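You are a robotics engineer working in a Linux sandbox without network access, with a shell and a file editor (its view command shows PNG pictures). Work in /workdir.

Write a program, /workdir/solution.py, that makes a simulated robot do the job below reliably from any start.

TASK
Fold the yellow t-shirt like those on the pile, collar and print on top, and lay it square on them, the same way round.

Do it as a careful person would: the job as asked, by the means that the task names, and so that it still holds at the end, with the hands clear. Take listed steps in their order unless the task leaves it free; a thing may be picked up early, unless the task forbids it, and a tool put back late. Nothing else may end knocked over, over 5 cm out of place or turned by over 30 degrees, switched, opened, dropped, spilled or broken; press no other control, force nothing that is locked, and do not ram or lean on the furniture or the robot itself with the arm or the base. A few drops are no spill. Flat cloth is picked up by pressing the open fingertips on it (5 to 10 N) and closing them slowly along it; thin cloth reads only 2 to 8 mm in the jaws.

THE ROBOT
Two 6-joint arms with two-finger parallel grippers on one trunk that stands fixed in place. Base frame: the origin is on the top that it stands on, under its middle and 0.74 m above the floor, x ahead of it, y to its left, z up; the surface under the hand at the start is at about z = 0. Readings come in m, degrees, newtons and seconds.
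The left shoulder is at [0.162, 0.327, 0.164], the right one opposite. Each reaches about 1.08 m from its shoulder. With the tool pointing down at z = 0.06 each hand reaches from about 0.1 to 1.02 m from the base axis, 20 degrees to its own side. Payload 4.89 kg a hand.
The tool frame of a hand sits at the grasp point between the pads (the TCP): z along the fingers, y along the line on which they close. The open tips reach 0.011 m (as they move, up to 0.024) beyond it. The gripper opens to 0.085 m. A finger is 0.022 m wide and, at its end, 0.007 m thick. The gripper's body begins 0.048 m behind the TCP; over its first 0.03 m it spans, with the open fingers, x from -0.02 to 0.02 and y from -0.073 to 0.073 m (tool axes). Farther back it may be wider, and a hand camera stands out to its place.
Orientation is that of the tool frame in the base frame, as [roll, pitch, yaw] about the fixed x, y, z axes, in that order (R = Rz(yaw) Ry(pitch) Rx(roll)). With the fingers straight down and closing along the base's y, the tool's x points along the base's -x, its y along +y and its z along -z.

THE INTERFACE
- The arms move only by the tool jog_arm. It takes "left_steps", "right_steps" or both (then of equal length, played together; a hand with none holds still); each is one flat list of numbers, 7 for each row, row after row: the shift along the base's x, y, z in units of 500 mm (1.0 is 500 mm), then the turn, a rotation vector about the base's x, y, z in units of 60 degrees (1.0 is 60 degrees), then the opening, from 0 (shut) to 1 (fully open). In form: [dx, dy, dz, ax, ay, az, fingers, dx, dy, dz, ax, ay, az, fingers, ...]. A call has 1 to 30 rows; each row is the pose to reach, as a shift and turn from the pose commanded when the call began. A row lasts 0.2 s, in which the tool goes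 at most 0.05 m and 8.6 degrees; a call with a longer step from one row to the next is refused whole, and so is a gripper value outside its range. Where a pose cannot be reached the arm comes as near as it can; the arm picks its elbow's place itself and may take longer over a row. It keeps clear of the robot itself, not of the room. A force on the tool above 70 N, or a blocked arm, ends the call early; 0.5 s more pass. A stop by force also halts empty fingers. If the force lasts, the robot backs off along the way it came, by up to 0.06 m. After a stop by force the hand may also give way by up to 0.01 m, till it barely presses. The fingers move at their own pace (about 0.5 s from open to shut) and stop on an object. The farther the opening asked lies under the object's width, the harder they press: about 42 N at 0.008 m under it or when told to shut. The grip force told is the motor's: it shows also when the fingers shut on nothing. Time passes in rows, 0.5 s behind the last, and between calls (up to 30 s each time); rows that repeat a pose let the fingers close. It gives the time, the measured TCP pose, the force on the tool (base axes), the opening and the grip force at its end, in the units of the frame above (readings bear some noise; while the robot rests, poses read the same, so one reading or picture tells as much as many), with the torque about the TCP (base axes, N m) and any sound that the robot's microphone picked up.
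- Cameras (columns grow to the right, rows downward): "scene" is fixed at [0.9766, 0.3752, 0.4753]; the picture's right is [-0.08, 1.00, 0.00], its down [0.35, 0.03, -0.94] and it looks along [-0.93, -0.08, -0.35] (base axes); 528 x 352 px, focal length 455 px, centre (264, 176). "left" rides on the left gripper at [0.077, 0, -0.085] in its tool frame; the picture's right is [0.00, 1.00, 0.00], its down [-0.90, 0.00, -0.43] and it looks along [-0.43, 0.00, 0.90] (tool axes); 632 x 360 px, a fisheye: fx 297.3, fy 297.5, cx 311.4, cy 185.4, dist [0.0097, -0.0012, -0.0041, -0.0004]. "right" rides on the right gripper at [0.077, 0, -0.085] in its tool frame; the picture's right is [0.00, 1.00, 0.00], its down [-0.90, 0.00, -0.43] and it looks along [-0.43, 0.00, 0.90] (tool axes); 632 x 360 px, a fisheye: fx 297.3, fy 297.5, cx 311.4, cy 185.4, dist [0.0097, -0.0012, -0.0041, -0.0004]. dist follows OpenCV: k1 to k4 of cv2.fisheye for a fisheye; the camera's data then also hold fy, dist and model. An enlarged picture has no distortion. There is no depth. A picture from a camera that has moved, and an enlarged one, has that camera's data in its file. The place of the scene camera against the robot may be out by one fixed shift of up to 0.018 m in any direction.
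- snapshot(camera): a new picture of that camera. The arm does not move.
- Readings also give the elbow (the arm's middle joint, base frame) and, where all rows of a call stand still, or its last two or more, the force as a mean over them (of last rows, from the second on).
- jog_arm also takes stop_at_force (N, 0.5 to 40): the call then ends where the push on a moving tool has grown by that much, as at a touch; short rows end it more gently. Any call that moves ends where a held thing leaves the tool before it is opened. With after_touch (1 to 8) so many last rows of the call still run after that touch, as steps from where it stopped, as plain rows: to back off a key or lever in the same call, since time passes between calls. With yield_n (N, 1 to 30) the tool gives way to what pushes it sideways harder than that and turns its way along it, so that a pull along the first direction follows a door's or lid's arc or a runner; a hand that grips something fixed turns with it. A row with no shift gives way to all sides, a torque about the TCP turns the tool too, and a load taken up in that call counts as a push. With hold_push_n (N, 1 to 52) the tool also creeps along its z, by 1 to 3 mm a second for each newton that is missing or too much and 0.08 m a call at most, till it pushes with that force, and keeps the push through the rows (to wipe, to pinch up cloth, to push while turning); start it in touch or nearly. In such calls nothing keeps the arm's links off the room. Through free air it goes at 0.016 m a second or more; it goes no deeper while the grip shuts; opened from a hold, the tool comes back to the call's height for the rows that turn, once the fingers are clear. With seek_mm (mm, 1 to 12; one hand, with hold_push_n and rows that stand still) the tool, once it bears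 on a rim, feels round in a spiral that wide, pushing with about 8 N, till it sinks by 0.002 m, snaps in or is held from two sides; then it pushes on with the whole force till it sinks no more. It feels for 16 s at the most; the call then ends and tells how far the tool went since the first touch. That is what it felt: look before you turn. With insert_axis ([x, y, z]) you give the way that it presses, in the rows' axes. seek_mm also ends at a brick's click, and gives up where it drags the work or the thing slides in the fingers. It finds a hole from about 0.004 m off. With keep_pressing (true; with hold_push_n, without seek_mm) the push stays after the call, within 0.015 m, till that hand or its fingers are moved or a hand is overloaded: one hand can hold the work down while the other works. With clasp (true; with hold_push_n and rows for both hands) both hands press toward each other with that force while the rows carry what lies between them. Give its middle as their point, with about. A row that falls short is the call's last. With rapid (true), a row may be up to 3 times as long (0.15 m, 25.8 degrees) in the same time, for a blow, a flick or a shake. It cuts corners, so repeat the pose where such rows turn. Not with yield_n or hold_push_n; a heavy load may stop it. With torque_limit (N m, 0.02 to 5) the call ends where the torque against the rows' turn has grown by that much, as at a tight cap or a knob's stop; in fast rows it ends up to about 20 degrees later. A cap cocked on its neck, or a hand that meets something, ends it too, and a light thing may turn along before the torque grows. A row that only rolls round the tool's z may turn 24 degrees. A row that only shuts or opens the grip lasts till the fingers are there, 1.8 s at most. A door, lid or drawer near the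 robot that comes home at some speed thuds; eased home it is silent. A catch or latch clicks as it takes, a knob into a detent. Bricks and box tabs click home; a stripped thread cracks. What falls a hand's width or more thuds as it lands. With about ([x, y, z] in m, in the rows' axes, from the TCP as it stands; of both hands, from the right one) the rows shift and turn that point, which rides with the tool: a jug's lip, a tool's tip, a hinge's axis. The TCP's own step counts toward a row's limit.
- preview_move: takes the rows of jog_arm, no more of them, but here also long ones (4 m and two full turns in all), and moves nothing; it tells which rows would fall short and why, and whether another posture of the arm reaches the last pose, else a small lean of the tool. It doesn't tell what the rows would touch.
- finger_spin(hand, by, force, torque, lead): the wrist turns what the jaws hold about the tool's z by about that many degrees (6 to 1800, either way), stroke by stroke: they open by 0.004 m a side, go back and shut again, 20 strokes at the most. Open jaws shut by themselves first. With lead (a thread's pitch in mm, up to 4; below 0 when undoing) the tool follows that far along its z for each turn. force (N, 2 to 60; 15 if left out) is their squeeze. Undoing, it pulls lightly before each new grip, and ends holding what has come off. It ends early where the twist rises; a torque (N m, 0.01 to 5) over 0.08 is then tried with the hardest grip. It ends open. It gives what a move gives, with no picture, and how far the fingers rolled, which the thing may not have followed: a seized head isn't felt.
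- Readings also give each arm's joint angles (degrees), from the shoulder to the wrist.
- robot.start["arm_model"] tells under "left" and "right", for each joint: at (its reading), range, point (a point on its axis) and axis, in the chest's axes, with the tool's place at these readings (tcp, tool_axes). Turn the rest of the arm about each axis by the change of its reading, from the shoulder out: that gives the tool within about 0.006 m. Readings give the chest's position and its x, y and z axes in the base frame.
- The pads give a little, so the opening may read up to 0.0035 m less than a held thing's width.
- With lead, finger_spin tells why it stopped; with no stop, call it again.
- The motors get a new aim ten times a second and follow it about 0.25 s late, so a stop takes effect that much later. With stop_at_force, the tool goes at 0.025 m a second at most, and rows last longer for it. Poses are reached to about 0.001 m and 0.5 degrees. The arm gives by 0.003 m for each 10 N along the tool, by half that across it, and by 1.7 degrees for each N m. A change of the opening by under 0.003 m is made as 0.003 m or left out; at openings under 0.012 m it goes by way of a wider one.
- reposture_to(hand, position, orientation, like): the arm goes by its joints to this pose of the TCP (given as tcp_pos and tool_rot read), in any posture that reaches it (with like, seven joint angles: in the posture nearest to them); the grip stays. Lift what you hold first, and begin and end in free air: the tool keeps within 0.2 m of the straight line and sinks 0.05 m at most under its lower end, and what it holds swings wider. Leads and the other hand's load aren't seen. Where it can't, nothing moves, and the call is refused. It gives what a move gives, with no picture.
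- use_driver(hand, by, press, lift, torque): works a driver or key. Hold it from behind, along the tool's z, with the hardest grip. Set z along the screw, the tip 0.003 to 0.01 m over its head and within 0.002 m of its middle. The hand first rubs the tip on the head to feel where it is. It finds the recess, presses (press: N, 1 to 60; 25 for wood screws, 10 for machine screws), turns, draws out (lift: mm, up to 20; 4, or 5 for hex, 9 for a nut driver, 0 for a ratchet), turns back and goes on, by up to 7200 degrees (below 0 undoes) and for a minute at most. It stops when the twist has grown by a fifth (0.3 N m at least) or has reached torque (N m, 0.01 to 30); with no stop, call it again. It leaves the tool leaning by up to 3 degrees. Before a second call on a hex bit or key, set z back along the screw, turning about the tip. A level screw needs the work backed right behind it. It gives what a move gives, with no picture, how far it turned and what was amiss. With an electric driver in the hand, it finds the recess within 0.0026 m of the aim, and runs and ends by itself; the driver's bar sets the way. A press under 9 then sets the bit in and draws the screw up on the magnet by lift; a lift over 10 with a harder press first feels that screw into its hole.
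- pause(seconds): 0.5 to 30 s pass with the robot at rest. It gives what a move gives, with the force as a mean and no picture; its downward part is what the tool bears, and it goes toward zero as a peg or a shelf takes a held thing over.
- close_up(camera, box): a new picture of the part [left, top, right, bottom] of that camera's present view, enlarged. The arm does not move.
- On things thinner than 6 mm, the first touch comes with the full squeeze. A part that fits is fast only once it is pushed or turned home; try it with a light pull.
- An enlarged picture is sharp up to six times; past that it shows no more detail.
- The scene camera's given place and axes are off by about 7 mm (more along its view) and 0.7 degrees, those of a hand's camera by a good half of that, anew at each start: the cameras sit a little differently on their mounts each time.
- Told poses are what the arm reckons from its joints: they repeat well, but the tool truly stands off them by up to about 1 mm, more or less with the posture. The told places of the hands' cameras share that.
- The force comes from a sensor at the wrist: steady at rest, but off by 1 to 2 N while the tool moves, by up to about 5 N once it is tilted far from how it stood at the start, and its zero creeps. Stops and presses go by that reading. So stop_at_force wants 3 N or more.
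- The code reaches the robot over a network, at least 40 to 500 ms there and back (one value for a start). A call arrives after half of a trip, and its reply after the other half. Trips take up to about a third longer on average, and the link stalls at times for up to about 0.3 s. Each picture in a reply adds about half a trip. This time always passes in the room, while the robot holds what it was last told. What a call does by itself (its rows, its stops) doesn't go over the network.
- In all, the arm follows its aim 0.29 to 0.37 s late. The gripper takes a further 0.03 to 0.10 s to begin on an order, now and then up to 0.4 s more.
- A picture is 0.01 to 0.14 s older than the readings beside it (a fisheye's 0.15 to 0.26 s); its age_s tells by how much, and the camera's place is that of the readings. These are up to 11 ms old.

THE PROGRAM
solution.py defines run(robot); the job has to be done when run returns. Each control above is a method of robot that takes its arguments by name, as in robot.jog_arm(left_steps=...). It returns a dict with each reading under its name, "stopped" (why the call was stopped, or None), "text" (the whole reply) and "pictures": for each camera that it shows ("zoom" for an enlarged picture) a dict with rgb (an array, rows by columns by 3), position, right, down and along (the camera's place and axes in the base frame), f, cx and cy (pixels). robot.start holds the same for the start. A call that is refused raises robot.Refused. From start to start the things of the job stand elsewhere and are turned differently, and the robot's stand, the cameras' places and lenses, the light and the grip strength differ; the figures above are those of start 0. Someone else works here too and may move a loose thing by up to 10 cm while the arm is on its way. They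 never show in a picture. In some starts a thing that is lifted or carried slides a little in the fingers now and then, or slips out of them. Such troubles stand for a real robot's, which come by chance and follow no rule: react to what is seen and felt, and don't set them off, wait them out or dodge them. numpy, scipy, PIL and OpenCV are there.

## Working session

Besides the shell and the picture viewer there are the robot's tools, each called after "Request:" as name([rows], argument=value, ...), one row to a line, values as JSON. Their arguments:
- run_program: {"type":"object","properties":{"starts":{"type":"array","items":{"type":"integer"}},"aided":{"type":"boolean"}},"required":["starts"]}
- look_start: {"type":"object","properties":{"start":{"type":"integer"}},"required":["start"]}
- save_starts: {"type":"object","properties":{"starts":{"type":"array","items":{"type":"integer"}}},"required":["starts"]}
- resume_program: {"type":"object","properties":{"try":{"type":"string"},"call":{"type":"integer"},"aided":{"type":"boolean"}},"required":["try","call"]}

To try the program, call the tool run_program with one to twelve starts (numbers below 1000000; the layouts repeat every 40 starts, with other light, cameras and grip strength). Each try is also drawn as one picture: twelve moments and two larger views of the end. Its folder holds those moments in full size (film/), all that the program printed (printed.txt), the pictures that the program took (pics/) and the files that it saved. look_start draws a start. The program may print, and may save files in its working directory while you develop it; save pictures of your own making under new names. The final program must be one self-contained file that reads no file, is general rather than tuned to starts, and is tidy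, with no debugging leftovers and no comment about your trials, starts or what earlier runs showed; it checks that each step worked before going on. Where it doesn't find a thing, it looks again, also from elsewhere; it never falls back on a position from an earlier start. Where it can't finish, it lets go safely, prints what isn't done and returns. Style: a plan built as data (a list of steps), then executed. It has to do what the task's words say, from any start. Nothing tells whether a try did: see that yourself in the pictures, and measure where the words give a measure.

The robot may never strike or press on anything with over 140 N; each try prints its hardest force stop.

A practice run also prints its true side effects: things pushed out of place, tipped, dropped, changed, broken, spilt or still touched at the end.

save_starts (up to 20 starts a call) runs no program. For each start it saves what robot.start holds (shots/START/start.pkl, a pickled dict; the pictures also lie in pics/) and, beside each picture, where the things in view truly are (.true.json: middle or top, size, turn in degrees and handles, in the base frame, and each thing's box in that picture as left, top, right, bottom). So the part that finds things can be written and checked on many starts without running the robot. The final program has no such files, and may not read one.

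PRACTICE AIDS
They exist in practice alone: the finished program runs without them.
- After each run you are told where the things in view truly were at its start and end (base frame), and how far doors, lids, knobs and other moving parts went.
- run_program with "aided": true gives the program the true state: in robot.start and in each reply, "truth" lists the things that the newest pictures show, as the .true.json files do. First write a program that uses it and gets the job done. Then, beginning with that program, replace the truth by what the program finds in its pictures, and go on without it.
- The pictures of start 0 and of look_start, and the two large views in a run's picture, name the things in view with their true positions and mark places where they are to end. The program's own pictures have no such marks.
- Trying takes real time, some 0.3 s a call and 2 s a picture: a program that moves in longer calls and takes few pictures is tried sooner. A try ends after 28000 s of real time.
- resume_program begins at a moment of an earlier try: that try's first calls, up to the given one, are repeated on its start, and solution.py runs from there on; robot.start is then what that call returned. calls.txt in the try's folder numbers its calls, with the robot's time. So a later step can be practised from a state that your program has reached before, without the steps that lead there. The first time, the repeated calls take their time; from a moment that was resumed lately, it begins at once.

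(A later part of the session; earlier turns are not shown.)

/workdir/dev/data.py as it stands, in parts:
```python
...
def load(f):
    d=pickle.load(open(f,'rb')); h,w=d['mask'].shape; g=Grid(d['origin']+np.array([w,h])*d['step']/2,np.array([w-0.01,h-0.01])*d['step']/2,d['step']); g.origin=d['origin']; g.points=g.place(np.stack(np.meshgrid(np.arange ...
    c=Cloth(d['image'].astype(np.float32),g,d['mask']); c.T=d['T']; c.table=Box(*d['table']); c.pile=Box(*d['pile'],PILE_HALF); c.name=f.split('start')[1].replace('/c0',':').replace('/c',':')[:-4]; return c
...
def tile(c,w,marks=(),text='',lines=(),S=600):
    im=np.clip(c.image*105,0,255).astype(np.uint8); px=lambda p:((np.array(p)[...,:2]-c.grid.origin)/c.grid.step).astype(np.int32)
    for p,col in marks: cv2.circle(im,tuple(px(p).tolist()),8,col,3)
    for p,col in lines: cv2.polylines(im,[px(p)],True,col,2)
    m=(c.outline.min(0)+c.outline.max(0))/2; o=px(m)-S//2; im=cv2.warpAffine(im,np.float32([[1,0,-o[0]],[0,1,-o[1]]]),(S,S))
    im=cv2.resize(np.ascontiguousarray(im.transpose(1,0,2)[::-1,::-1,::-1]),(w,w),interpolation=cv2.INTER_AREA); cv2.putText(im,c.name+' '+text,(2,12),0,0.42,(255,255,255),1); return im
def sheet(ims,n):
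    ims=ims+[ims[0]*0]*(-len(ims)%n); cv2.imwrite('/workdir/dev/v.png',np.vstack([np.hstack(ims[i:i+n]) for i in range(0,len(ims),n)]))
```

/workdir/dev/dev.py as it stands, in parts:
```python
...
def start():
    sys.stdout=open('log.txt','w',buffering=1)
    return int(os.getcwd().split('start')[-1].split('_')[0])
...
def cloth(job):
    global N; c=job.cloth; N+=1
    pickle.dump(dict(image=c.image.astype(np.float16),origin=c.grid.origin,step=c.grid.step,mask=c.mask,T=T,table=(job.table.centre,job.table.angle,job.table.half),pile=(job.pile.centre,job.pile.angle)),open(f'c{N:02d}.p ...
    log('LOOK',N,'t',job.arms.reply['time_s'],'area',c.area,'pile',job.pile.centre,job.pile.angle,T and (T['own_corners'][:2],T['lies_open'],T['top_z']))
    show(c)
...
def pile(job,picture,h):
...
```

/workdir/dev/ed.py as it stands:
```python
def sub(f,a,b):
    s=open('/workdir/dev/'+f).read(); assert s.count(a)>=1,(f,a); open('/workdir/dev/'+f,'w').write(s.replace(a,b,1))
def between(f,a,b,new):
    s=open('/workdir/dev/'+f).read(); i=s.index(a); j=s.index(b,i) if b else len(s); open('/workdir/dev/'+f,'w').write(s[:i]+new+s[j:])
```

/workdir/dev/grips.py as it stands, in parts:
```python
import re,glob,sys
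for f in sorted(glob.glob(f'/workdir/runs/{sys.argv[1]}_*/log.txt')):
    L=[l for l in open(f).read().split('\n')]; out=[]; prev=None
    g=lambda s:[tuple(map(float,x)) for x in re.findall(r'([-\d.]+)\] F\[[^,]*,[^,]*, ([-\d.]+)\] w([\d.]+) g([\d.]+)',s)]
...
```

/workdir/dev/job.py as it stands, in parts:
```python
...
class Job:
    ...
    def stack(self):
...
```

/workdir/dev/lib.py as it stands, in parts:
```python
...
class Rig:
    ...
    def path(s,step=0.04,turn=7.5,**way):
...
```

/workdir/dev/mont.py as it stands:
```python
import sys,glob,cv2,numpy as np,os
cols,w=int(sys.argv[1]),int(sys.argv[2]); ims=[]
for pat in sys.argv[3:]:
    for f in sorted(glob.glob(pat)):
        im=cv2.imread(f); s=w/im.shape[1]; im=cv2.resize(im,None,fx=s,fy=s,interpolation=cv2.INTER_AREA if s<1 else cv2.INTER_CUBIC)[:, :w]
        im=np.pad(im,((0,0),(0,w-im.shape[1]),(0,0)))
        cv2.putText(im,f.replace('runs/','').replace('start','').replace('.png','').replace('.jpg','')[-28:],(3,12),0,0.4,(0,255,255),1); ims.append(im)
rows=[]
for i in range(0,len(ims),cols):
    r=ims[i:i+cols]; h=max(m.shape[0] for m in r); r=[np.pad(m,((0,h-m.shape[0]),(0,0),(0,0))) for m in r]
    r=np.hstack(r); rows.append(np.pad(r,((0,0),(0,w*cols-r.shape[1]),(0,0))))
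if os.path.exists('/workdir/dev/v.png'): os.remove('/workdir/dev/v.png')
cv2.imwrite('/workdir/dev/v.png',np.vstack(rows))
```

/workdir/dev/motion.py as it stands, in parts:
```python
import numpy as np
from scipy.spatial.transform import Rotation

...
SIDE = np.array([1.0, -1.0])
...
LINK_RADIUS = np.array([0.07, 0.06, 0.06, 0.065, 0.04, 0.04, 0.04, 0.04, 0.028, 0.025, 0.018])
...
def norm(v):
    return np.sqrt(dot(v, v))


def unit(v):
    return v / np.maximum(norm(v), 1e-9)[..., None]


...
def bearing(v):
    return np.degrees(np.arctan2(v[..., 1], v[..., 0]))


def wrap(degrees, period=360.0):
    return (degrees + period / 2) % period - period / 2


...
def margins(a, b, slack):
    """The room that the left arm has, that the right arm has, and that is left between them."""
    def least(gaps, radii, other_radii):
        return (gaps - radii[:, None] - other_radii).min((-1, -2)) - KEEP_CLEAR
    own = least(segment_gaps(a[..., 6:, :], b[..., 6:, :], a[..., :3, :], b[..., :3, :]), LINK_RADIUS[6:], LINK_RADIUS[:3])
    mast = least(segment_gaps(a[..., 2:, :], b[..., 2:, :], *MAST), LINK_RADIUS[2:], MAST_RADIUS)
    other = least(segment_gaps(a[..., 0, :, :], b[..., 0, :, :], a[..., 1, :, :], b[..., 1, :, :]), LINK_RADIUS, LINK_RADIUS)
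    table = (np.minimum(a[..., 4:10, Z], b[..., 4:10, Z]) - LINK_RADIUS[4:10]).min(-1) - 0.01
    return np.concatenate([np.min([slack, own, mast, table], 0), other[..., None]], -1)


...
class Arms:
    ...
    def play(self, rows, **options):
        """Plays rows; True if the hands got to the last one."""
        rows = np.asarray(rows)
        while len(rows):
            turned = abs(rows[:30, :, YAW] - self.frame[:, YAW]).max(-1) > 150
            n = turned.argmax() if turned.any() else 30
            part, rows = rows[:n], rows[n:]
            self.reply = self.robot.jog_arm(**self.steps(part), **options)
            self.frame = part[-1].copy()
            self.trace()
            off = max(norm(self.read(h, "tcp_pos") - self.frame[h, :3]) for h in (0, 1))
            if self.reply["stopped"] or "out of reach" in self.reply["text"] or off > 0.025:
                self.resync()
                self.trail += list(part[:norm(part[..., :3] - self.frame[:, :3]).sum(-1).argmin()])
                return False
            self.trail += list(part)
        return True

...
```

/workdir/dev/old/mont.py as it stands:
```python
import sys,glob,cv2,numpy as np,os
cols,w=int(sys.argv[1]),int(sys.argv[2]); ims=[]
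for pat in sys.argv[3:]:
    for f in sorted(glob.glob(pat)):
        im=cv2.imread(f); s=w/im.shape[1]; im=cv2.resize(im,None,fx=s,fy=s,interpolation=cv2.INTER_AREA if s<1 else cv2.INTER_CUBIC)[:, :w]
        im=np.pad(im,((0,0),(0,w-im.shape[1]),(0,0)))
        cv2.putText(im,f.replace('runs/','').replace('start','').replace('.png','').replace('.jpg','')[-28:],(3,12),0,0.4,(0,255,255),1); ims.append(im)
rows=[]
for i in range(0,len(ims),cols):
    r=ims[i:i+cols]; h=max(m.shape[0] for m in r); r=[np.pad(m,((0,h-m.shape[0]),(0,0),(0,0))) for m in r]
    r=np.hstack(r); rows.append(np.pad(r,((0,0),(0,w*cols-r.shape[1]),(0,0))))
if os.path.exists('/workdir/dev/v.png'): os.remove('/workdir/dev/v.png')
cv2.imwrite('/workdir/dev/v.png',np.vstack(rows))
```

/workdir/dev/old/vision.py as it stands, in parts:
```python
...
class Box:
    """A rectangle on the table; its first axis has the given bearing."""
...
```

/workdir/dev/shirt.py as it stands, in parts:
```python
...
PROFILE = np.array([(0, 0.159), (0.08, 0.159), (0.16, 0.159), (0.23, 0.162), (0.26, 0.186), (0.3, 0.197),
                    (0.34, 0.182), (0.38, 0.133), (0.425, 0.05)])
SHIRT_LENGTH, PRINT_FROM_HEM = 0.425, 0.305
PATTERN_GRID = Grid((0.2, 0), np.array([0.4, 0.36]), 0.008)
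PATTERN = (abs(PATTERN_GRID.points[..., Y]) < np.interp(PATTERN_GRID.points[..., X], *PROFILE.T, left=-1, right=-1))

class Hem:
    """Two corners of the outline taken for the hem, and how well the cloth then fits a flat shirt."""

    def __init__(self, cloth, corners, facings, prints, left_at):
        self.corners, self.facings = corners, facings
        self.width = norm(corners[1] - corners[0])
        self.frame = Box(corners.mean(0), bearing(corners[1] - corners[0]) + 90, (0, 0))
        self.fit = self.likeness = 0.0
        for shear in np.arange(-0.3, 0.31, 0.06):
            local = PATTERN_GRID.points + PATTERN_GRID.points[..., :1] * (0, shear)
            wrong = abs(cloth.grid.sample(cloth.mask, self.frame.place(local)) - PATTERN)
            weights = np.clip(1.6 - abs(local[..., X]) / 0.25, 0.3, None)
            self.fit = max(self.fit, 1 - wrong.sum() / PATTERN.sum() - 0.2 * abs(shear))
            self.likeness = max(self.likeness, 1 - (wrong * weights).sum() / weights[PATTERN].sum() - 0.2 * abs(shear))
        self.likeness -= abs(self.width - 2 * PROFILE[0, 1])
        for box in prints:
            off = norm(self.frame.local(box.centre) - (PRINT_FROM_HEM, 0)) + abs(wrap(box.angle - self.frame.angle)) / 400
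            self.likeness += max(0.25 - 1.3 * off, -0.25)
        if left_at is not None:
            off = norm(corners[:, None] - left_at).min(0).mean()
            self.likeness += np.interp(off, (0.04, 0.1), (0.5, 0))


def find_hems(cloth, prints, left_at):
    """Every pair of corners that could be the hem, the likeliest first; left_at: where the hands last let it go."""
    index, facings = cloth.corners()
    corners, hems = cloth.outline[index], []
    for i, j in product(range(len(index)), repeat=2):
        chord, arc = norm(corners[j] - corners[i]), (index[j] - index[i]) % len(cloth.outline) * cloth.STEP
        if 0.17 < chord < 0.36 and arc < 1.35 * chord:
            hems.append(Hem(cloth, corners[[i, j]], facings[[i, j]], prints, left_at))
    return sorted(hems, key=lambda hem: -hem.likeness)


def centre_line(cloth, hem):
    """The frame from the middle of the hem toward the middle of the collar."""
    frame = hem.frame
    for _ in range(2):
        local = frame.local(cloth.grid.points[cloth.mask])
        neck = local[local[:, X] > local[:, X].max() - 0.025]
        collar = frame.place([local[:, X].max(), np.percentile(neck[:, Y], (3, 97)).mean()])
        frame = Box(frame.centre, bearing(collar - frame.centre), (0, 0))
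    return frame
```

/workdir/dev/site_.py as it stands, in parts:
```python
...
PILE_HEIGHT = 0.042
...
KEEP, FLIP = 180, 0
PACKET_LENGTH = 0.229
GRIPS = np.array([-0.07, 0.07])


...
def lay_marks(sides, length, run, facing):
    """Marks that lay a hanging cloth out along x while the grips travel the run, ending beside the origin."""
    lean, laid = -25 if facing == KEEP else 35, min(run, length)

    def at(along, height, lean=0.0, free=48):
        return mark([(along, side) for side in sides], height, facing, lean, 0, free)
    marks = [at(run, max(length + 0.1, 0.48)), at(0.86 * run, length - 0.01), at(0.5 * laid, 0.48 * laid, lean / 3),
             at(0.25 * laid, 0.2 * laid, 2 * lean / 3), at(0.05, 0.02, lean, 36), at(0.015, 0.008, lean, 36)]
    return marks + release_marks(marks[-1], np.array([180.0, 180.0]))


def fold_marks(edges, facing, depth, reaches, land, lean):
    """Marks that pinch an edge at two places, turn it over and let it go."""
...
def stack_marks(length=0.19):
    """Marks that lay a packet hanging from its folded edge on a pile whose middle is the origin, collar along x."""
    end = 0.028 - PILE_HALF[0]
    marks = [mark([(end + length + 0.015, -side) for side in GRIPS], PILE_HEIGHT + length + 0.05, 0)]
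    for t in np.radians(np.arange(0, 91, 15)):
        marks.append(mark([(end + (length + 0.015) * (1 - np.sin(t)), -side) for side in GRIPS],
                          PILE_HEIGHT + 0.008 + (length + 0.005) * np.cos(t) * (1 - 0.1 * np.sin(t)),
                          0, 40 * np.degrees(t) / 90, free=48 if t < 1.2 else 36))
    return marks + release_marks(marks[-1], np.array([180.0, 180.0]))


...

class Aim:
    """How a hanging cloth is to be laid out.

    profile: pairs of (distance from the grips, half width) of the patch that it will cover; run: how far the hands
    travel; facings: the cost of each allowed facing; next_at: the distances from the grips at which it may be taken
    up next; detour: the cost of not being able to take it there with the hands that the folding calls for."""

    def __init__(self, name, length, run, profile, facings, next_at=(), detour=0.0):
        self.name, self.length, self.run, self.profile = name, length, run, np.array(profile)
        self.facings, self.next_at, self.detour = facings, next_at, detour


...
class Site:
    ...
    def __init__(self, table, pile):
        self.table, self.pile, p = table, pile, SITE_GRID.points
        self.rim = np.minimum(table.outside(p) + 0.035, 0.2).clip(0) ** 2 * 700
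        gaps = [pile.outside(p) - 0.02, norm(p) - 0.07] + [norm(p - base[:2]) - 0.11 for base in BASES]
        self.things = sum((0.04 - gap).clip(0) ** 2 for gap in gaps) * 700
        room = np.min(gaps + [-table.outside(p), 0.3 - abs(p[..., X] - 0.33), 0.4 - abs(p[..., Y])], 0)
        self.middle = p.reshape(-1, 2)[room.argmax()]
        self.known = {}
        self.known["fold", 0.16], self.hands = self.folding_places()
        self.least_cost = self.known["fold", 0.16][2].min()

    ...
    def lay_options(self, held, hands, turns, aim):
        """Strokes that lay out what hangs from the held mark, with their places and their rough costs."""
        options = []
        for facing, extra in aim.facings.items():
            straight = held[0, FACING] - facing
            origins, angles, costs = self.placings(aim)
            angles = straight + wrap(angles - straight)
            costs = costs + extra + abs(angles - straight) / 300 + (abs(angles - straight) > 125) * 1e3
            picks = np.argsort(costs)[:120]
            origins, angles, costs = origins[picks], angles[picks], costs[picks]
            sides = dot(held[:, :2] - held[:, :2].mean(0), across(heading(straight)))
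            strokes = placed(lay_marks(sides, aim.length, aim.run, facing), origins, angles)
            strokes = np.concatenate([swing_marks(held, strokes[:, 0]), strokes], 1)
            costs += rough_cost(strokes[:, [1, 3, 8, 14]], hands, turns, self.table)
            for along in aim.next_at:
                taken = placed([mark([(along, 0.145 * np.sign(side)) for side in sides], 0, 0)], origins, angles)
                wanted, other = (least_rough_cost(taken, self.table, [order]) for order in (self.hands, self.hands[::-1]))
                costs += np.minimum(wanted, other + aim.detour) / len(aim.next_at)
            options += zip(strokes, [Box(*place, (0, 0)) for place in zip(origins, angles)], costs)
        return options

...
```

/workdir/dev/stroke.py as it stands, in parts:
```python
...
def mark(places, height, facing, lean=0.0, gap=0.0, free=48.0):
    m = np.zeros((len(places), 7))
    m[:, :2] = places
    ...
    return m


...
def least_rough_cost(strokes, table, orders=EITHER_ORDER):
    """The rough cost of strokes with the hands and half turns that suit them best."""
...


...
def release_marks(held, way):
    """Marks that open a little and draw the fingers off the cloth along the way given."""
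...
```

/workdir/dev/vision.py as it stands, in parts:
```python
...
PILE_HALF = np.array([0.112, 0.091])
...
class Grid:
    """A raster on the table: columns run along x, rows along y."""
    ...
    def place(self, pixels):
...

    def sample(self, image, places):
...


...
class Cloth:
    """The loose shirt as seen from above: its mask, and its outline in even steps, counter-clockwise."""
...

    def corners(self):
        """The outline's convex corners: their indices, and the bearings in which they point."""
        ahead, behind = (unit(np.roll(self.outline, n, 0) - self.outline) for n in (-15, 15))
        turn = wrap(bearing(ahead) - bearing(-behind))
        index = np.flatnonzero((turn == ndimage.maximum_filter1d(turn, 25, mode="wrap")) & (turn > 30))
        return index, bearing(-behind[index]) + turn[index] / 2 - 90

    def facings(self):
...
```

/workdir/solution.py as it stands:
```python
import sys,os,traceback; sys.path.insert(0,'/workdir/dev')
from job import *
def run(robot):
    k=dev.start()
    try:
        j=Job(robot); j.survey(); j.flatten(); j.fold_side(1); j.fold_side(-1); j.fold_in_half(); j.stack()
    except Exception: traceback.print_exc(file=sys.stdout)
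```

View /workdir/dev/v.png

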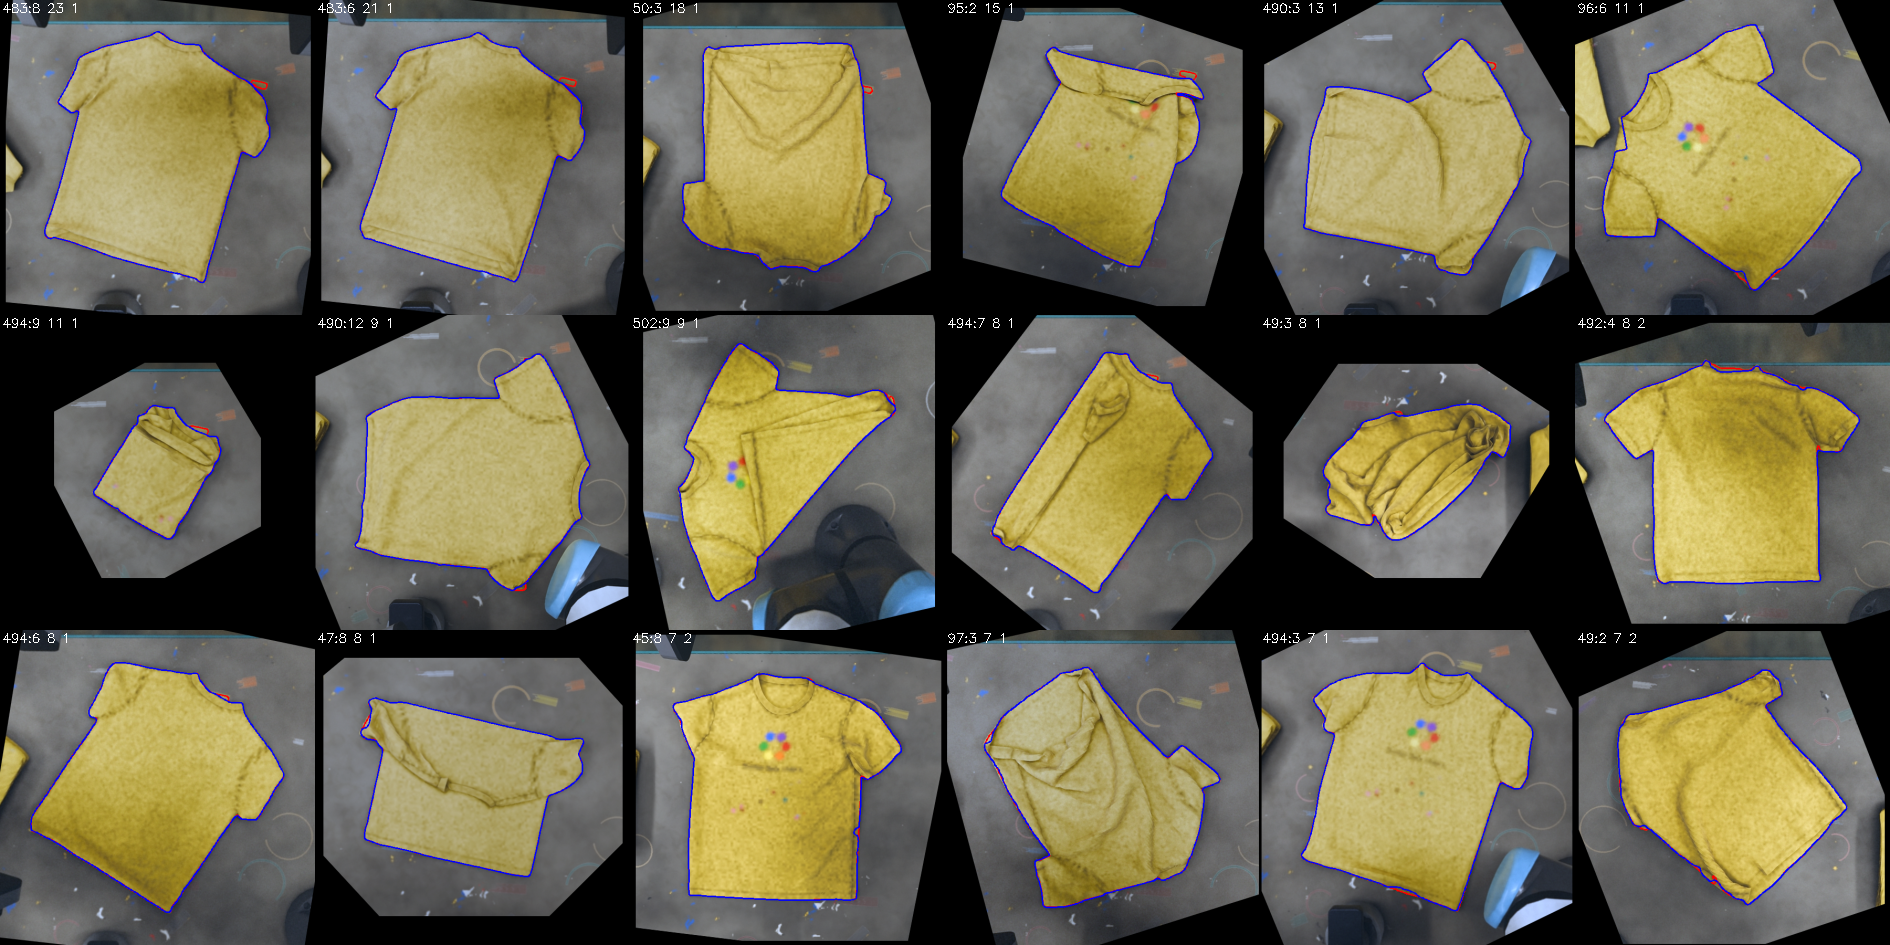

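```bash
cd /workdir/dev; cat > t19.py <<'E'
from data import *
import shirt
def cloths():
    for d in pickle.load(open('/tmp/hems.pkl','rb')):
        h,w=d['mask'].shape; g=Grid((0,0),0.01,0.002); g.origin=d['origin']; g.points=g.place(np.stack(np.meshgrid(np.arange(w),np.arange(h)),-1))
        c=Cloth(d['image']/105.,g,d['mask']); c.outline=d['outline']; c.T=d['T']; c.name=d['name']; c.prints=[Box(*p,PILE_HALF) for p in d['prints']]; yield c
def err(c,h):
    t=np.array(c.T['own_corners'])[:2,:2]; return min(norm(h.corners-t).max(),norm(h.corners-t[::-1]).max())
if __name__=='__main__':
    ok=bad=non=0; ims=[]; seen=[]
    for c in cloths():
        hs=find_hems(c,c.prints,None); es=[err(c,h) for h in hs]
        if not es or min(es)>0.06: non+=1; continue
        if es[0]<0.06: ok+=1; continue
        bad+=1; t=hs[np.argmin(es)]; key=c.name.split(':')[0]
        if seen.count(key)<3: seen.append(key); ims.append(tile(c,235,[(p,(255,0,0)) for p in hs[0].corners]+[(p,(0,0,255)) for p in t.corners],f'{hs[0].likeness:.2f} {t.likeness:.2f} o{c.T["lies_open"]}',S=300))
    print(ok,bad,non); sheet(ims[:32],8)
E
python3 t19.py
```

```text
218 18 35
```

View /workdir/dev/v.png

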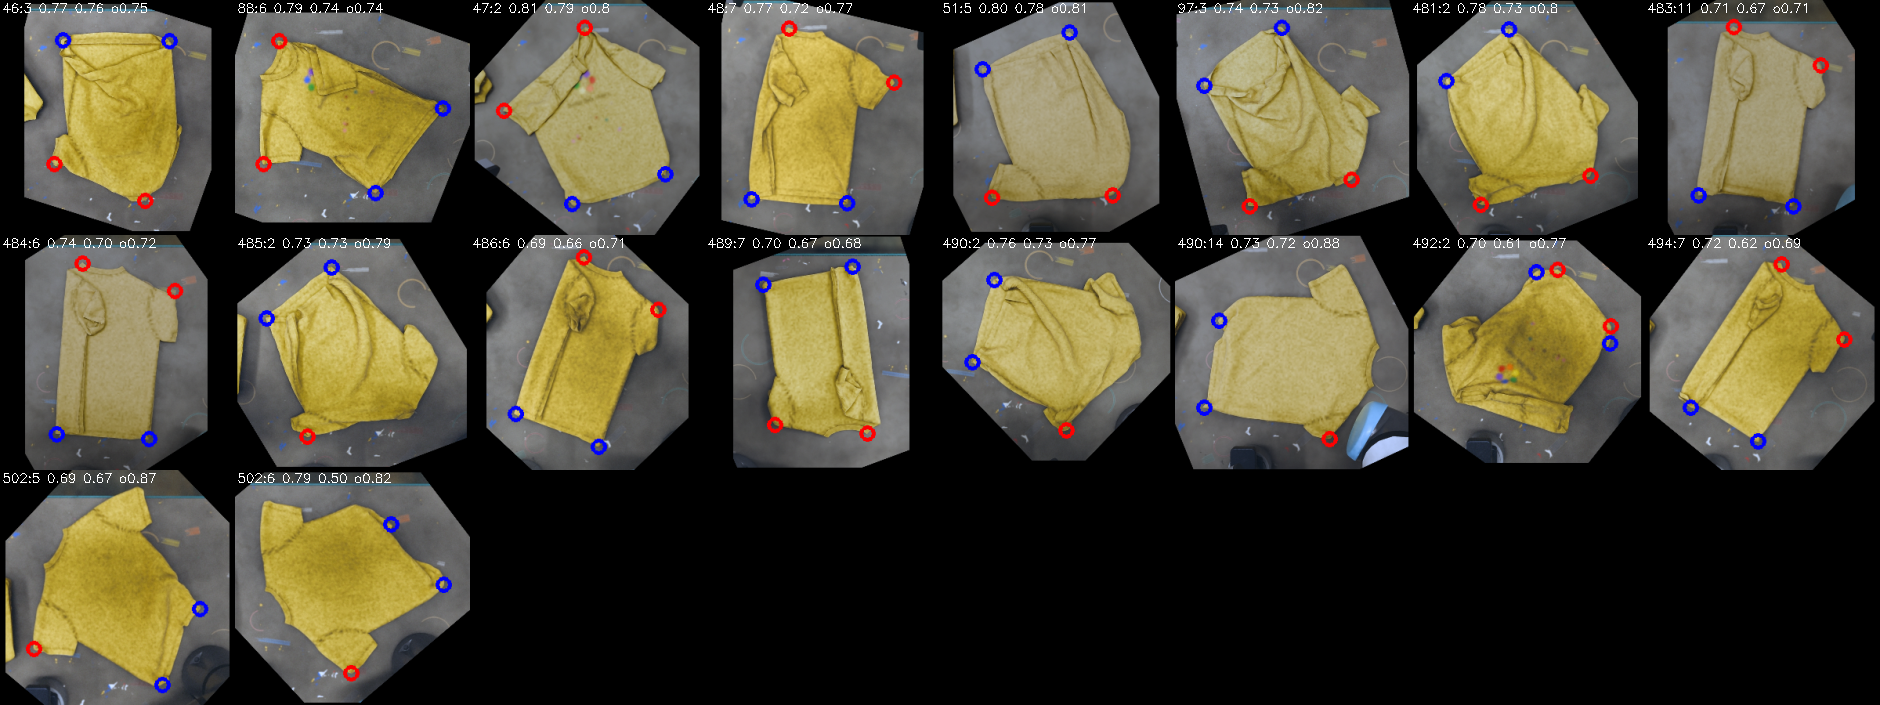

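```bash
cd /workdir/dev; cat > t20.py <<'E'
from t19 import *
F=[]
for c in cloths():
    hs=find_hems(c,c.prints,None); o=c.outline; n=len(o); rows=[]
    tn={s:wrap(bearing(np.roll(o,-s,0)-o)-bearing(o-np.roll(o,s,0))) for s in (10,15,25)}
    for h in hs:
        i,j=[norm(o-p).argmin() for p in h.corners]; j+=n*(j<i); f=[h.likeness,h.fit,abs(h.width-0.318),(j-i)*0.002/h.width-1]
        for s in tn:
            for ext in (50,75): f.append(max(-tn[s][np.arange(i-ext,j+ext)%n].min(),0)/100)
        f.append(abs(tn[25][[i,j%n]]-90).mean()/100); f.append(abs(np.diff(tn[25][[i,j%n]]))[0]/100)
        rows.append((err(c,h),f))
    if rows: F.append((c.name,c.T['lies_open'],rows))
pickle.dump(F,open('/tmp/F.pkl','wb'))
E
python3 t20.py; cat > t21.py <<'E'
import pickle,numpy as np
from scipy.optimize import minimize
F=pickle.load(open('/tmp/F.pkl','rb')); np.set_printoptions(precision=2,suppress=True)
D=[(n,np.array([r[0] for r in R])<0.065,np.array([r[1] for r in R])) for n,o,R in F]
G=[d for d in D if d[1].any()]
def ev(w): return [n for n,y,X in G if not y[(X@w).argmax()]]
for k in range(4,10):
    for a in (0.15,0.3,0.5):
        w=np.zeros(12); w[0]=1; w[k]=-a; print(k,a,len(ev(w)),end=' | ')
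    print()
def loss(w): return sum(np.log(np.exp(X@w).sum()/np.exp(X[y]@w).sum()) for n,y,X in G)+0.01*w@w
w=minimize(loss,np.zeros(12)).x; print(w,ev(w))
w=np.zeros(12); w[0]=1; w[7]=-0.3; print(ev(w))
for nm,S in (('right',[(X@w).max() for n,y,X in D if y[(X@w).argmax()]]),('wrong',[(X@w).max() for n,y,X in D if not y[(X@w).argmax()]])): print(nm,len(S),np.percentile(S,(2,5,10,25,50,75,90,98)))
E
python3 t21.py
```

```text
4 0.15 18 | 4 0.3 17 | 4 0.5 18 | 
5 0.15 7 | 5 0.3 4 | 5 0.5 6 | 
6 0.15 16 | 6 0.3 17 | 6 0.5 17 | 
7 0.15 4 | 7 0.3 4 | 7 0.5 6 | 
8 0.15 13 | 8 0.3 12 | 8 0.5 14 | 
9 0.15 3 | 9 0.3 3 | 9 0.5 6 | 
[14.88  5.51 -0.98 -7.05 -1.35  0.24 -0.01 -1.25 -3.93 -6.63 -5.24 -1.15] ['487:6', '490:13', '490:14']
['487:6', '490:13', '490:14', '502:6']
right 240 [0.45 0.54 0.62 0.72 0.81 0.9  1.08 1.15]
wrong 30 [0.05 0.11 0.27 0.31 0.41 0.57 0.62 0.69]
```

```bash
cd /workdir/runs; grep -m1 -A6 '^lay' 026_start483/log.txt | cut -c1-200; grep -m1 -o 'stopped in row.*' 026_start483/printed.txt | head -2; grep -m1 BLOCKED 026_start483/log.txt | cut -c150-700; grep -m1 -A4 '^lay' 026_start484/log.txt | cut -c1-200
```

```text
lay unravel (1, 0) span 0.287 [ 0.155 -0.34 ] 52.5 flip False cost 2.17 pick 0.0 way 0.963
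  [229s t=47.6] l:[0.357, 0.16, 0.555] F[1.2, -1.9, -1.2] w0.0029 g39.8 r:[0.582, -0.018, 0.554] F[-0.3, 0.8, 0.6] w0.0025 g39.8 
  [269s t=52.4] l:[0.046, -0.243, 0.033] F[3.0, -2.5, 0.0] w0.0029 g40.0 r:[0.283, -0.43, 0.032] F[1.1, 0.9, -1.8] w0.0025 g40.0 
  [275s t=53.3] l:[0.047, -0.243, 0.033] F[0.3, -0.6, -1.0] w0.0116 g0.1 r:[0.284, -0.431, 0.032] F[2.2, -1.2, -1.3] w0.0123 g0.1 stopped in row 1 (right hand): the force on the tool passed its limit 
BLOCKED stopped in row 1 (right hand): the force on the tool passed its limit at 70 N (the readings are from after the stop); the commanded pose is now the measured one
  [290s t=56.3] l:[0.173, -0.081, 0.23] F[0.0, -1.0, -0.2] w0.0236 g0.0 r:[0.398, -0.268, 0.231] F[1.5, 0.4, -1.2] w0.0236 g0.1 
  [292s t=58.9] l:[0.371, 0.32, 0.382] F[-0.1, -1.7, -0.3] w0.0735 g0.0 r:[0.247, -0.137, 0.462] F[0.5, -1.1, 1.3] w0.0728 g0.0 
ow the measured one
lay unravel (1, 0) span 0.29 [ 0.185 -0.325] 52.5 flip False cost 1.438 pick 0.0 way 0.683
  [228s t=45.9] l:[0.388, 0.177, 0.554] F[0.7, -0.9, -0.3] w0.0028 g33.8 r:[0.612, -0.005, 0.554] F[-0.6, 0.7, -0.4] w0.0024 g33.1 
  [269s t=50.7] l:[0.074, -0.225, 0.034] F[2.0, -0.2, -0.4] w0.0028 g33.8 r:[0.311, -0.417, 0.032] F[-0.7, 1.6, 1.0] w0.0024 g32.6 
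  [282s t=52.9] l:[0.049, -0.255, 0.155] F[1.2, 0.0, -0.8] w0.024 g0.1 r:[0.287, -0.449, 0.159] F[0.3, 0.7, 0.8] w0.024 g0.0 
  [287s t=57.3] l:[0.42, 0.42, 0.42] F[0.1, -0.1, 0.1] w0.0852 g0.1 r:[0.48, -0.108, 0.52] F[-0.8, 0.1, 0.2] w0.0852 g0.1 
```

View /workdir/runs/026_start483/film/02_53s.png

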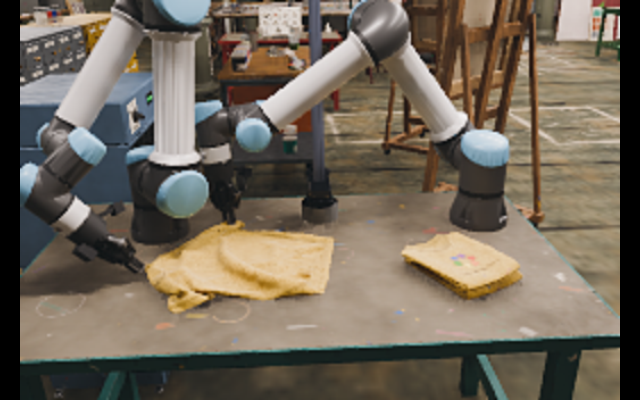

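```bash
cd /workdir/dev; for k in 483 484 486 489 492 494; do grep -h '^PILE\|^LOOK' ../runs/026_start$k/log.txt | tail -5 | sed 's/.*\], 0\.\([0-9]*\), \(0\.[0-9]*\))/\2/; s/.*top_z.: \(0\.[0-9]*\).*/P\1/' | tr '\n' ' '; echo; done
python3 - <<'E'
from ed import *
sub('motion.py',"table = (np.minimum(a[..., 4:10, Z], b[..., 4:10, Z]) - LINK_RADIUS[4:10]).min(-1) - 0.01","table = (np.minimum(a[..., 4:10, Z], b[..., 4:10, Z]) - LINK_RADIUS[4:10]).min(-1) - 0.021")
sub('motion.py',"import numpy as np\n","import re\nimport numpy as np\n")
sub('motion.py',"""            if self.reply["stopped"] or "out of reach" in self.reply["text"] or off > 0.025:""",
"""            short = max(map(float, re.findall(r"short by ([\\d.]+) m", self.reply["text"])), default=0)
            if self.reply["stopped"] or short > 0.012 or off > 0.025:""")
sub('vision.py','''    def corners(self):
        """The outline's convex corners: their indices, and the bearings in which they point."""
        ahead, behind = (unit(np.roll(self.outline, n, 0) - self.outline) for n in (-15, 15))
        turn = wrap(bearing(ahead) - bearing(-behind))
        index = np.flatnonzero((turn == ndimage.maximum_filter1d(turn, 25, mode="wrap")) & (turn > 30))
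        return index, bearing(-behind[index]) + turn[index] / 2 - 90
''','''    def bends(self, steps):
        """The bearing on which the outline comes to each of its places, and by how much it turns left there."""
        coming = bearing(self.outline - np.roll(self.outline, steps, 0))
        return coming, wrap(np.roll(coming, -steps) - coming)

    def corners(self):
        """The outline's convex corners: their indices, and the bearings in which they point."""
        coming, turn = self.bends(15)
        index = np.flatnonzero((turn == ndimage.maximum_filter1d(turn, 25, mode="wrap")) & (turn > 30))
        return index, coming[index] + turn[index] / 2 - 90
''')
between('shirt.py','class Hem','def centre_line','''class Hem:
    """Two corners of the outline taken for the hem: how well a flat shirt then fits the cloth, and how likely it is."""

    def __init__(self, cloth, corners, facings, notch, prints):
        self.corners, self.facings = corners, facings
        self.width = norm(corners[1] - corners[0])
        self.frame = Box(corners.mean(0), bearing(corners[1] - corners[0]) + 90, (0, 0))
        self.fit = self.likeness = 0.0
        for shear in np.arange(-0.3, 0.31, 0.06):
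            local = PATTERN_GRID.points + PATTERN_GRID.points[..., :1] * (0, shear)
            wrong = abs(cloth.grid.sample(cloth.mask, self.frame.place(local)) - PATTERN)
            weights = np.clip(1.6 - abs(local[..., X]) / 0.25, 0.3, None)
            self.fit = max(self.fit, 1 - wrong.sum() / PATTERN.sum() - 0.2 * abs(shear))
            self.likeness = max(self.likeness, 1 - (wrong * weights).sum() / weights[PATTERN].sum() - 0.2 * abs(shear))
        self.likeness -= abs(self.width - 2 * PROFILE[0, 1]) + notch / 400
        for box in prints:
            off = norm(self.frame.local(box.centre) - (PRINT_FROM_HEM, 0)) + abs(wrap(box.angle - self.frame.angle)) / 400
            self.likeness += max(0.25 - 1.3 * off, -0.25)

    def lies_at(self, places):
        """From 1, where the corners are at these two places, down to 0."""
        return np.interp(norm(self.corners[:, None] - places).min(0).mean(), (0.04, 0.1), (1, 0))


def find_hems(cloth, prints):
    """Every pair of corners that could be the hem; a notch near them tells of a sleeve or the collar."""
    index, facings = cloth.corners()
    corners, turns, hems = cloth.outline[index], cloth.bends(25)[1], []
    for i, j in product(range(len(index)), repeat=2):
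        chord, steps = norm(corners[j] - corners[i]), (index[j] - index[i]) % len(turns)
        if 0.17 < chord < 0.36 and steps * cloth.STEP < 1.35 * chord:
            notch = -turns.take(index[i] + np.arange(-75, steps + 75), mode="wrap").min(initial=0)
            hems.append(Hem(cloth, corners[[i, j]], facings[[i, j]], notch, prints))
    return hems


''')
sub('site_.py',"        self.known = {}\n","        self.known, self.shunned = {}, []\n")
sub('site_.py',"""            picks = np.argsort(costs)[:120]
""","""            for place in self.shunned:
                costs += 3 * np.exp(-norm(origins - place.centre) / 0.1 - abs(wrap(angles - place.angle)) / 25)
            picks = np.argsort(costs)[:120]
""")
sub('site_.py',"""                wanted, other = (least_rough_cost(taken, self.table, [order]) for order in (self.hands, self.hands[::-1]))
""","""                wanted, other = (least_rough_cost(taken, self.table, [order]) + crossing_cost(taken[:, 0], order)
                                 for order in (self.hands, self.hands[::-1]))
""")
sub('site_.py',"class Aim:",'''def crossing_cost(marks, hands):
    """Grows as the left hand's grip lies to the right of the right hand's."""
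    return 60 * (marks[..., Y] @ SIDE[list(hands)]).clip(None, 0) ** 2


class Aim:''')
between('site_.py',"    end = 0.028 - PILE_HALF[0]","    return marks + release_marks(marks[-1], np.array([180.0, 180.0]))\n\n\ndef carry",'''    end, marks = 0.028 - PILE_HALF[0], []
    for share in (1.25, 1.1, 0.8, 0.6, 0.4, 0.2, 0.1, 0):
        marks.append(mark([(end + length * min(share, 1.1), -side) for side in GRIPS], PILE_HEIGHT + 0.008 + (length + LOFT[0]) * share,
                          0, 40 * max(1 - share, 0) ** 2, free=48 if share > 0.15 else 36))
''')
sub('site_.py',"PACKET_LENGTH = 0.229\n","PACKET_LENGTH = 0.229\nLOFT = [0.01]\n")
E
grep -n 'LOOK 8\|PILE 9' -A1 ../runs/026_start484/log.txt | cut -c1-120; tail -22 ../runs/026_start484/calls.txt | tr '\n' ';'; grep -n 'LOOK 5' ../runs/026_start484/log.txt | cut -c1-60; grep -n '13[0-9]\.[0-9] s\|14[0-9]\.[0-9] s\|12[0-9]\.[0-9] s' ../runs/026_start484/calls.txt | tr '\n' ';'
```

```text
0.036 0.038 0.041 P0.041 P0.083 
0.033 0.043 0.037 P0.037 P0.085 
0.042 0.04 0.037 P0.037 P0.084 
0.042 0.038 0.04 P0.04 P0.093 
0.041 0.041 0.047 P0.047 P0.081 
0.04 0.051 0.041 P0.041 P0.086 
85:LOOK 8 t 219.6 area 0.038 pile [0.377 0.309] -173.746 ([[0.548, -0.075, 0.005], [0.55, -0.012, 0.004]], 0.27, 0.037)
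86-half [0.209 0.206 0.204 0.203 0.204] [0.413 0.414 0.411 0.422 0.414] [-0.095 -0.099 -0.099 -0.097 -0.096] [0.086 0.08
--
88:PILE 9 [0.378 0.308] -173.461 {'centre': [0.44, -0.039, 0.013], 'top_z': 0.037, 'lies_open': 0.27}
89-fold 0.157 0.019 (1, 0)
73 184.2 s close_up;74 187.2 s jog_arm;75 189.6 s jog_arm;76 197.2 s jog_arm;77 203.4 s jog_arm;78 209.7 s jog_arm;79 214.9 s jog_arm;80 217.2 s jog_arm;81 219.6 s jog_arm;82 219.9 s snapshot;83 220.8 s close_up;84 223.1 s jog_arm;85 223.3 s snapshot;86 223.7 s close_up;87 226.9 s jog_arm;88 229.3 s jog_arm;89 236.2 s jog_arm;90 239.6 s jog_arm;91 241.9 s jog_arm;92 244.9 s jog_arm;93 245.2 s snapshot;94 245.6 s close_up;54:LOOK 5 t 143.8 area 0.141 pile [0.377 0.309] -173.77 ([[0
45:45 120.6 s close_up;46:46 123.7 s jog_arm;47:47 126.8 s jog_arm;48:48 130.2 s jog_arm;49:49 131.4 s jog_arm;50:50 134.4 s jog_arm;51:51 138.7 s jog_arm;52:52 140.9 s jog_arm;53:53 143.8 s jog_arm;54:54 144.1 s snapshot;55:55 144.8 s close_up;56:56 149.0 s jog_arm;
```

```bash
cd /workdir/dev; python3 - <<'E'
from data import *
ims=[]
for f in ('484/c05','484/c06','484/c07','484/c08','494/c06','494/c07','494/c08','494/c09'):
    c=load(f'/workdir/runs/026_start{f}.pkl'); ims.append(tile(c,470,[(p,(0,0,255)) for p in c.T['own_corners']],str(c.T['top_z']),S=500))
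sheet(ims,4)
E
```

```text
(no output)
```

View /workdir/dev/v.png

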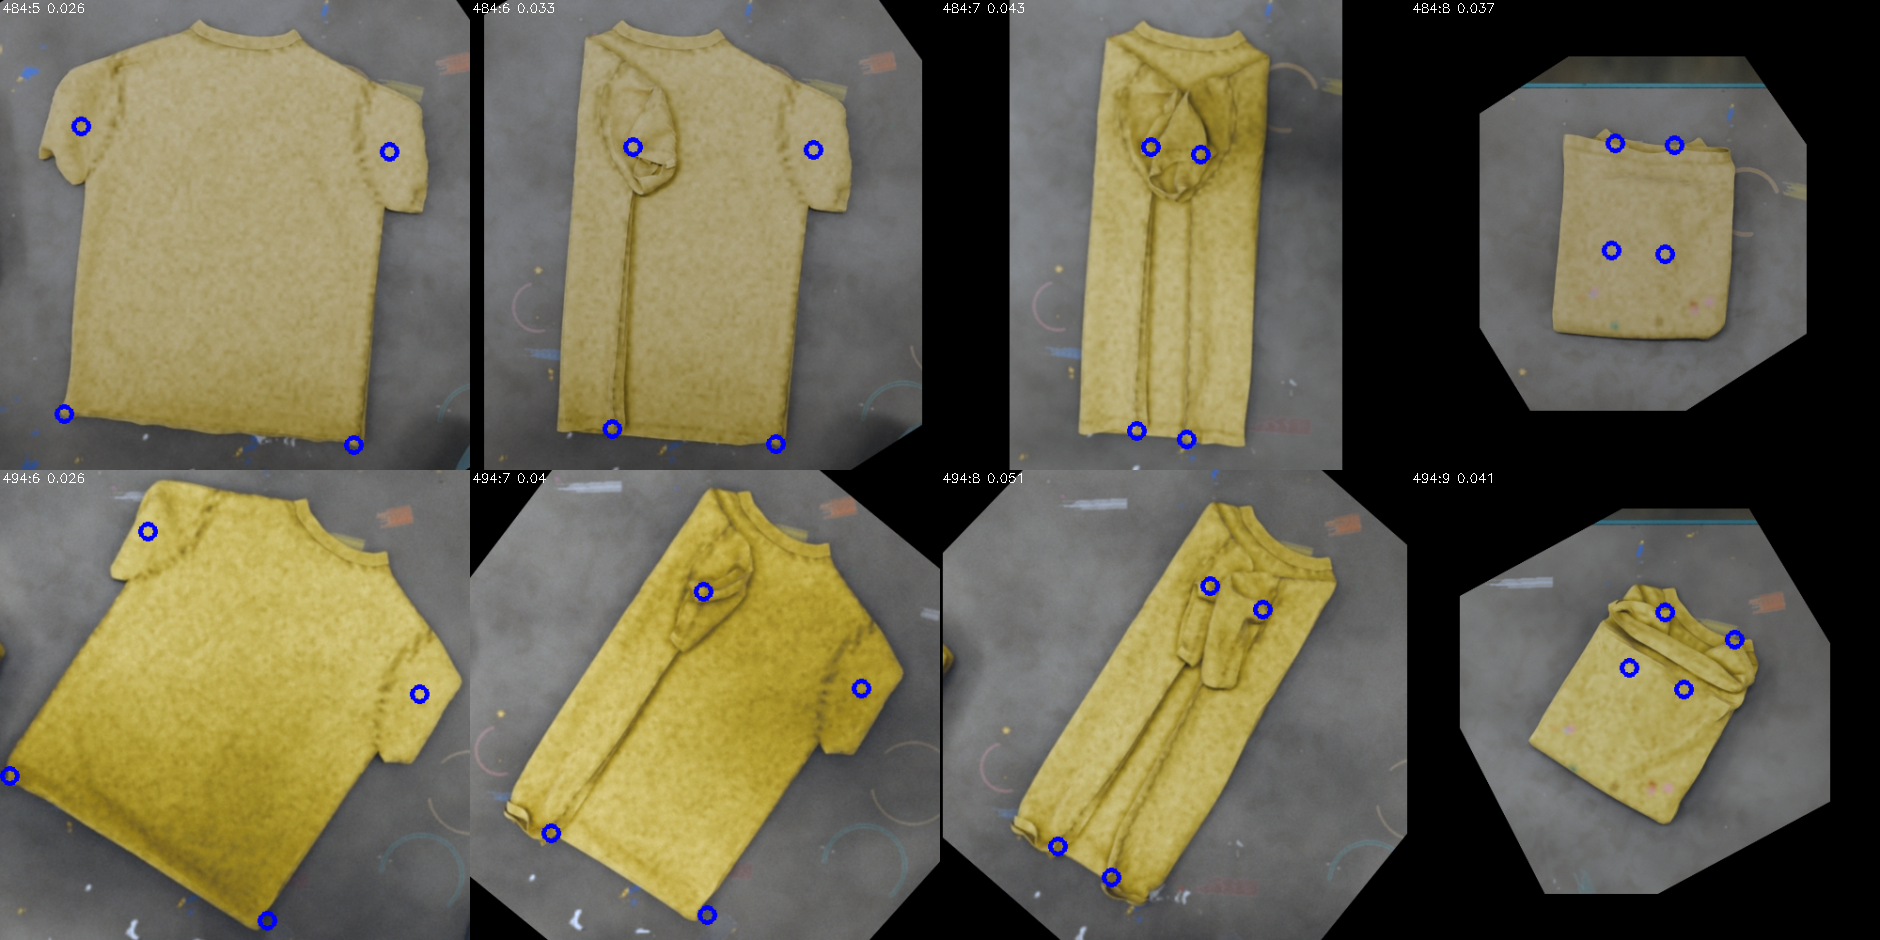

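```bash
cd /workdir; cat > dev/driver_stack.py <<'E'
import sys,os,traceback,pickle,glob; sys.path.insert(0,'/workdir/dev')
from data import *
def restore(robot,run,k):
    d=f'/workdir/runs/{run}_start{k}/'; cs=sorted(glob.glob(d+'c[0-9]*.pkl')); p=pickle.load(open(sorted(glob.glob(d+'p[0-9]*.pkl'))[0],'rb'))
    j=Job(robot); j.mounts=p['mounts']; j.table=Box(*p['table']); j.pile=Box(*p['pile'],PILE_HALF)
    flat=load(cs[-4]); j.shirt=centre_line(flat,max(find_hems(flat,[]),key=lambda h:h.likeness)); return j,cs
def local(j):
    T=dev.T; print('TRUE',np.round(j.pile.local(np.array(T['own_corners']+[T['neck'],T['centre']])[:,:2]),3).tolist(),T['top_z'],T['lies_open'])
def run(robot):
    k=dev.start()
    try:
        j,cs=restore(robot,'026',k); j.cloth=load(cs[-1]); j.stack(); local(j)
    except Exception: traceback.print_exc(file=sys.stdout)
E
cp dev/driver_stack.py solution.py
```

```text
(no output)
```

Request:
resume_program(try="026_start484", call=83, aided=true)

```text
start 484: the program ran to its end; ended at 245 s after 11 calls; force stops 0; side effects: none; picture: runs/027_start484/film.png
truly, at the start (base frame, m): yellow painting t-shirt middle [0.406, 0.05, 0.026], its own corners (two of the hem, then the upper outer ends) [[0.387, 0.047, 0.001], [0.444, 0.013, 0.001], [0.481, -0.009, 0.005], [0.313, 0.083, 0.001]], the middle of its top edge [0.461, -0.051, 0.001], 24% lying open; folded yellow t-shirt middle [0.374, 0.312, 0.031], turned 94.0 degrees; folded yellow t-shirt middle [0.372, 0.318, 0.01], turned 91.0 degrees
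truly, at the end (base frame, m): yellow painting t-shirt middle [0.396, 0.309, 0.057], its own corners (two of the hem, then the upper outer ends) [[0.321, 0.259, 0.044], [0.31, 0.358, 0.046], [0.376, 0.335, 0.055], [0.398, 0.284, 0.046]], the middle of its top edge [0.275, 0.294, 0.043], 27% lying open
```

```bash
cd /workdir/runs; grep -v '^  \[' 027_start484/log.txt | cut -c1-250; tail -8 027_start484/log.txt | grep '^  \[' | cut -c1-150; ls 027_start484; cd ../dev; python3 mont.py 2 480 ../runs/026_start484/c10.jpg ../runs/027_start484/c02.jpg
```

```text
PILE 1 [0.379 0.308] -177.128 {'centre': [0.44, -0.039, 0.013], 'top_z': 0.037, 'lies_open': 0.27}
fold 0.185 0.019 (1, 0)
PILE 2 [0.379 0.308] -177.128 {'centre': [0.396, 0.309, 0.057], 'top_z': 0.082, 'lies_open': 0.27}
TRUE [[0.06, 0.046], [0.066, -0.053], [0.001, -0.027], [-0.018, 0.025], [0.104, 0.009], [-0.017, 0.0]] 0.082 0.27
  [6s t=226.7] l:[0.361, 0.032, 0.062] F[0.9, 0.3, 0.6] w0.0392 g0.0 r:[0.355, -0.108, 0.063] F[0.4, -0.3, 0.1] w0.0388 g0.0 
  [22s t=229.2] l:[0.381, 0.03, 0.031] F[-5.3, -0.2, 18.7] w0.0068 g30.0 r:[0.375, -0.108, 0.03] F[-4.6, 1.3, 18.5] w0.0076 g32.4 
  [66s t=236.1] l:[0.256, 0.374, 0.294] F[-0.3, -1.2, 0.7] w0.006 g27.4 r:[0.259, 0.232, 0.294] F[0.0, 0.7, 0.3] w0.0068 g28.8 
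  [91s t=239.3] l:[0.471, 0.383, 0.074] F[-3.9, -1.2, 8.0] w0.0064 g27.5 r:[0.478, 0.242, 0.074] F[-2.6, 1.2, 5.3] w0.0072 g30.7 
  [105s t=241.6] l:[0.508, 0.384, 0.199] F[-1.2, -1.0, 1.8] w0.0236 g0.0 r:[0.516, 0.242, 0.198] F[-0.4, -0.4, 0.5] w0.0244 g0.1 
  [107s t=244.6] l:[0.345, 0.214, 0.52] F[1.1, 0.8, -1.7] w0.0848 g0.1 r:[0.42, -0.42, 0.42] F[0.6, -0.5, 0.1] w0.0852 g0.0 
c01.jpg
c02.jpg
calls.txt
film
film.png
log.txt
p01.pkl
p02.pkl
pics
printed.txt
solution.py
```

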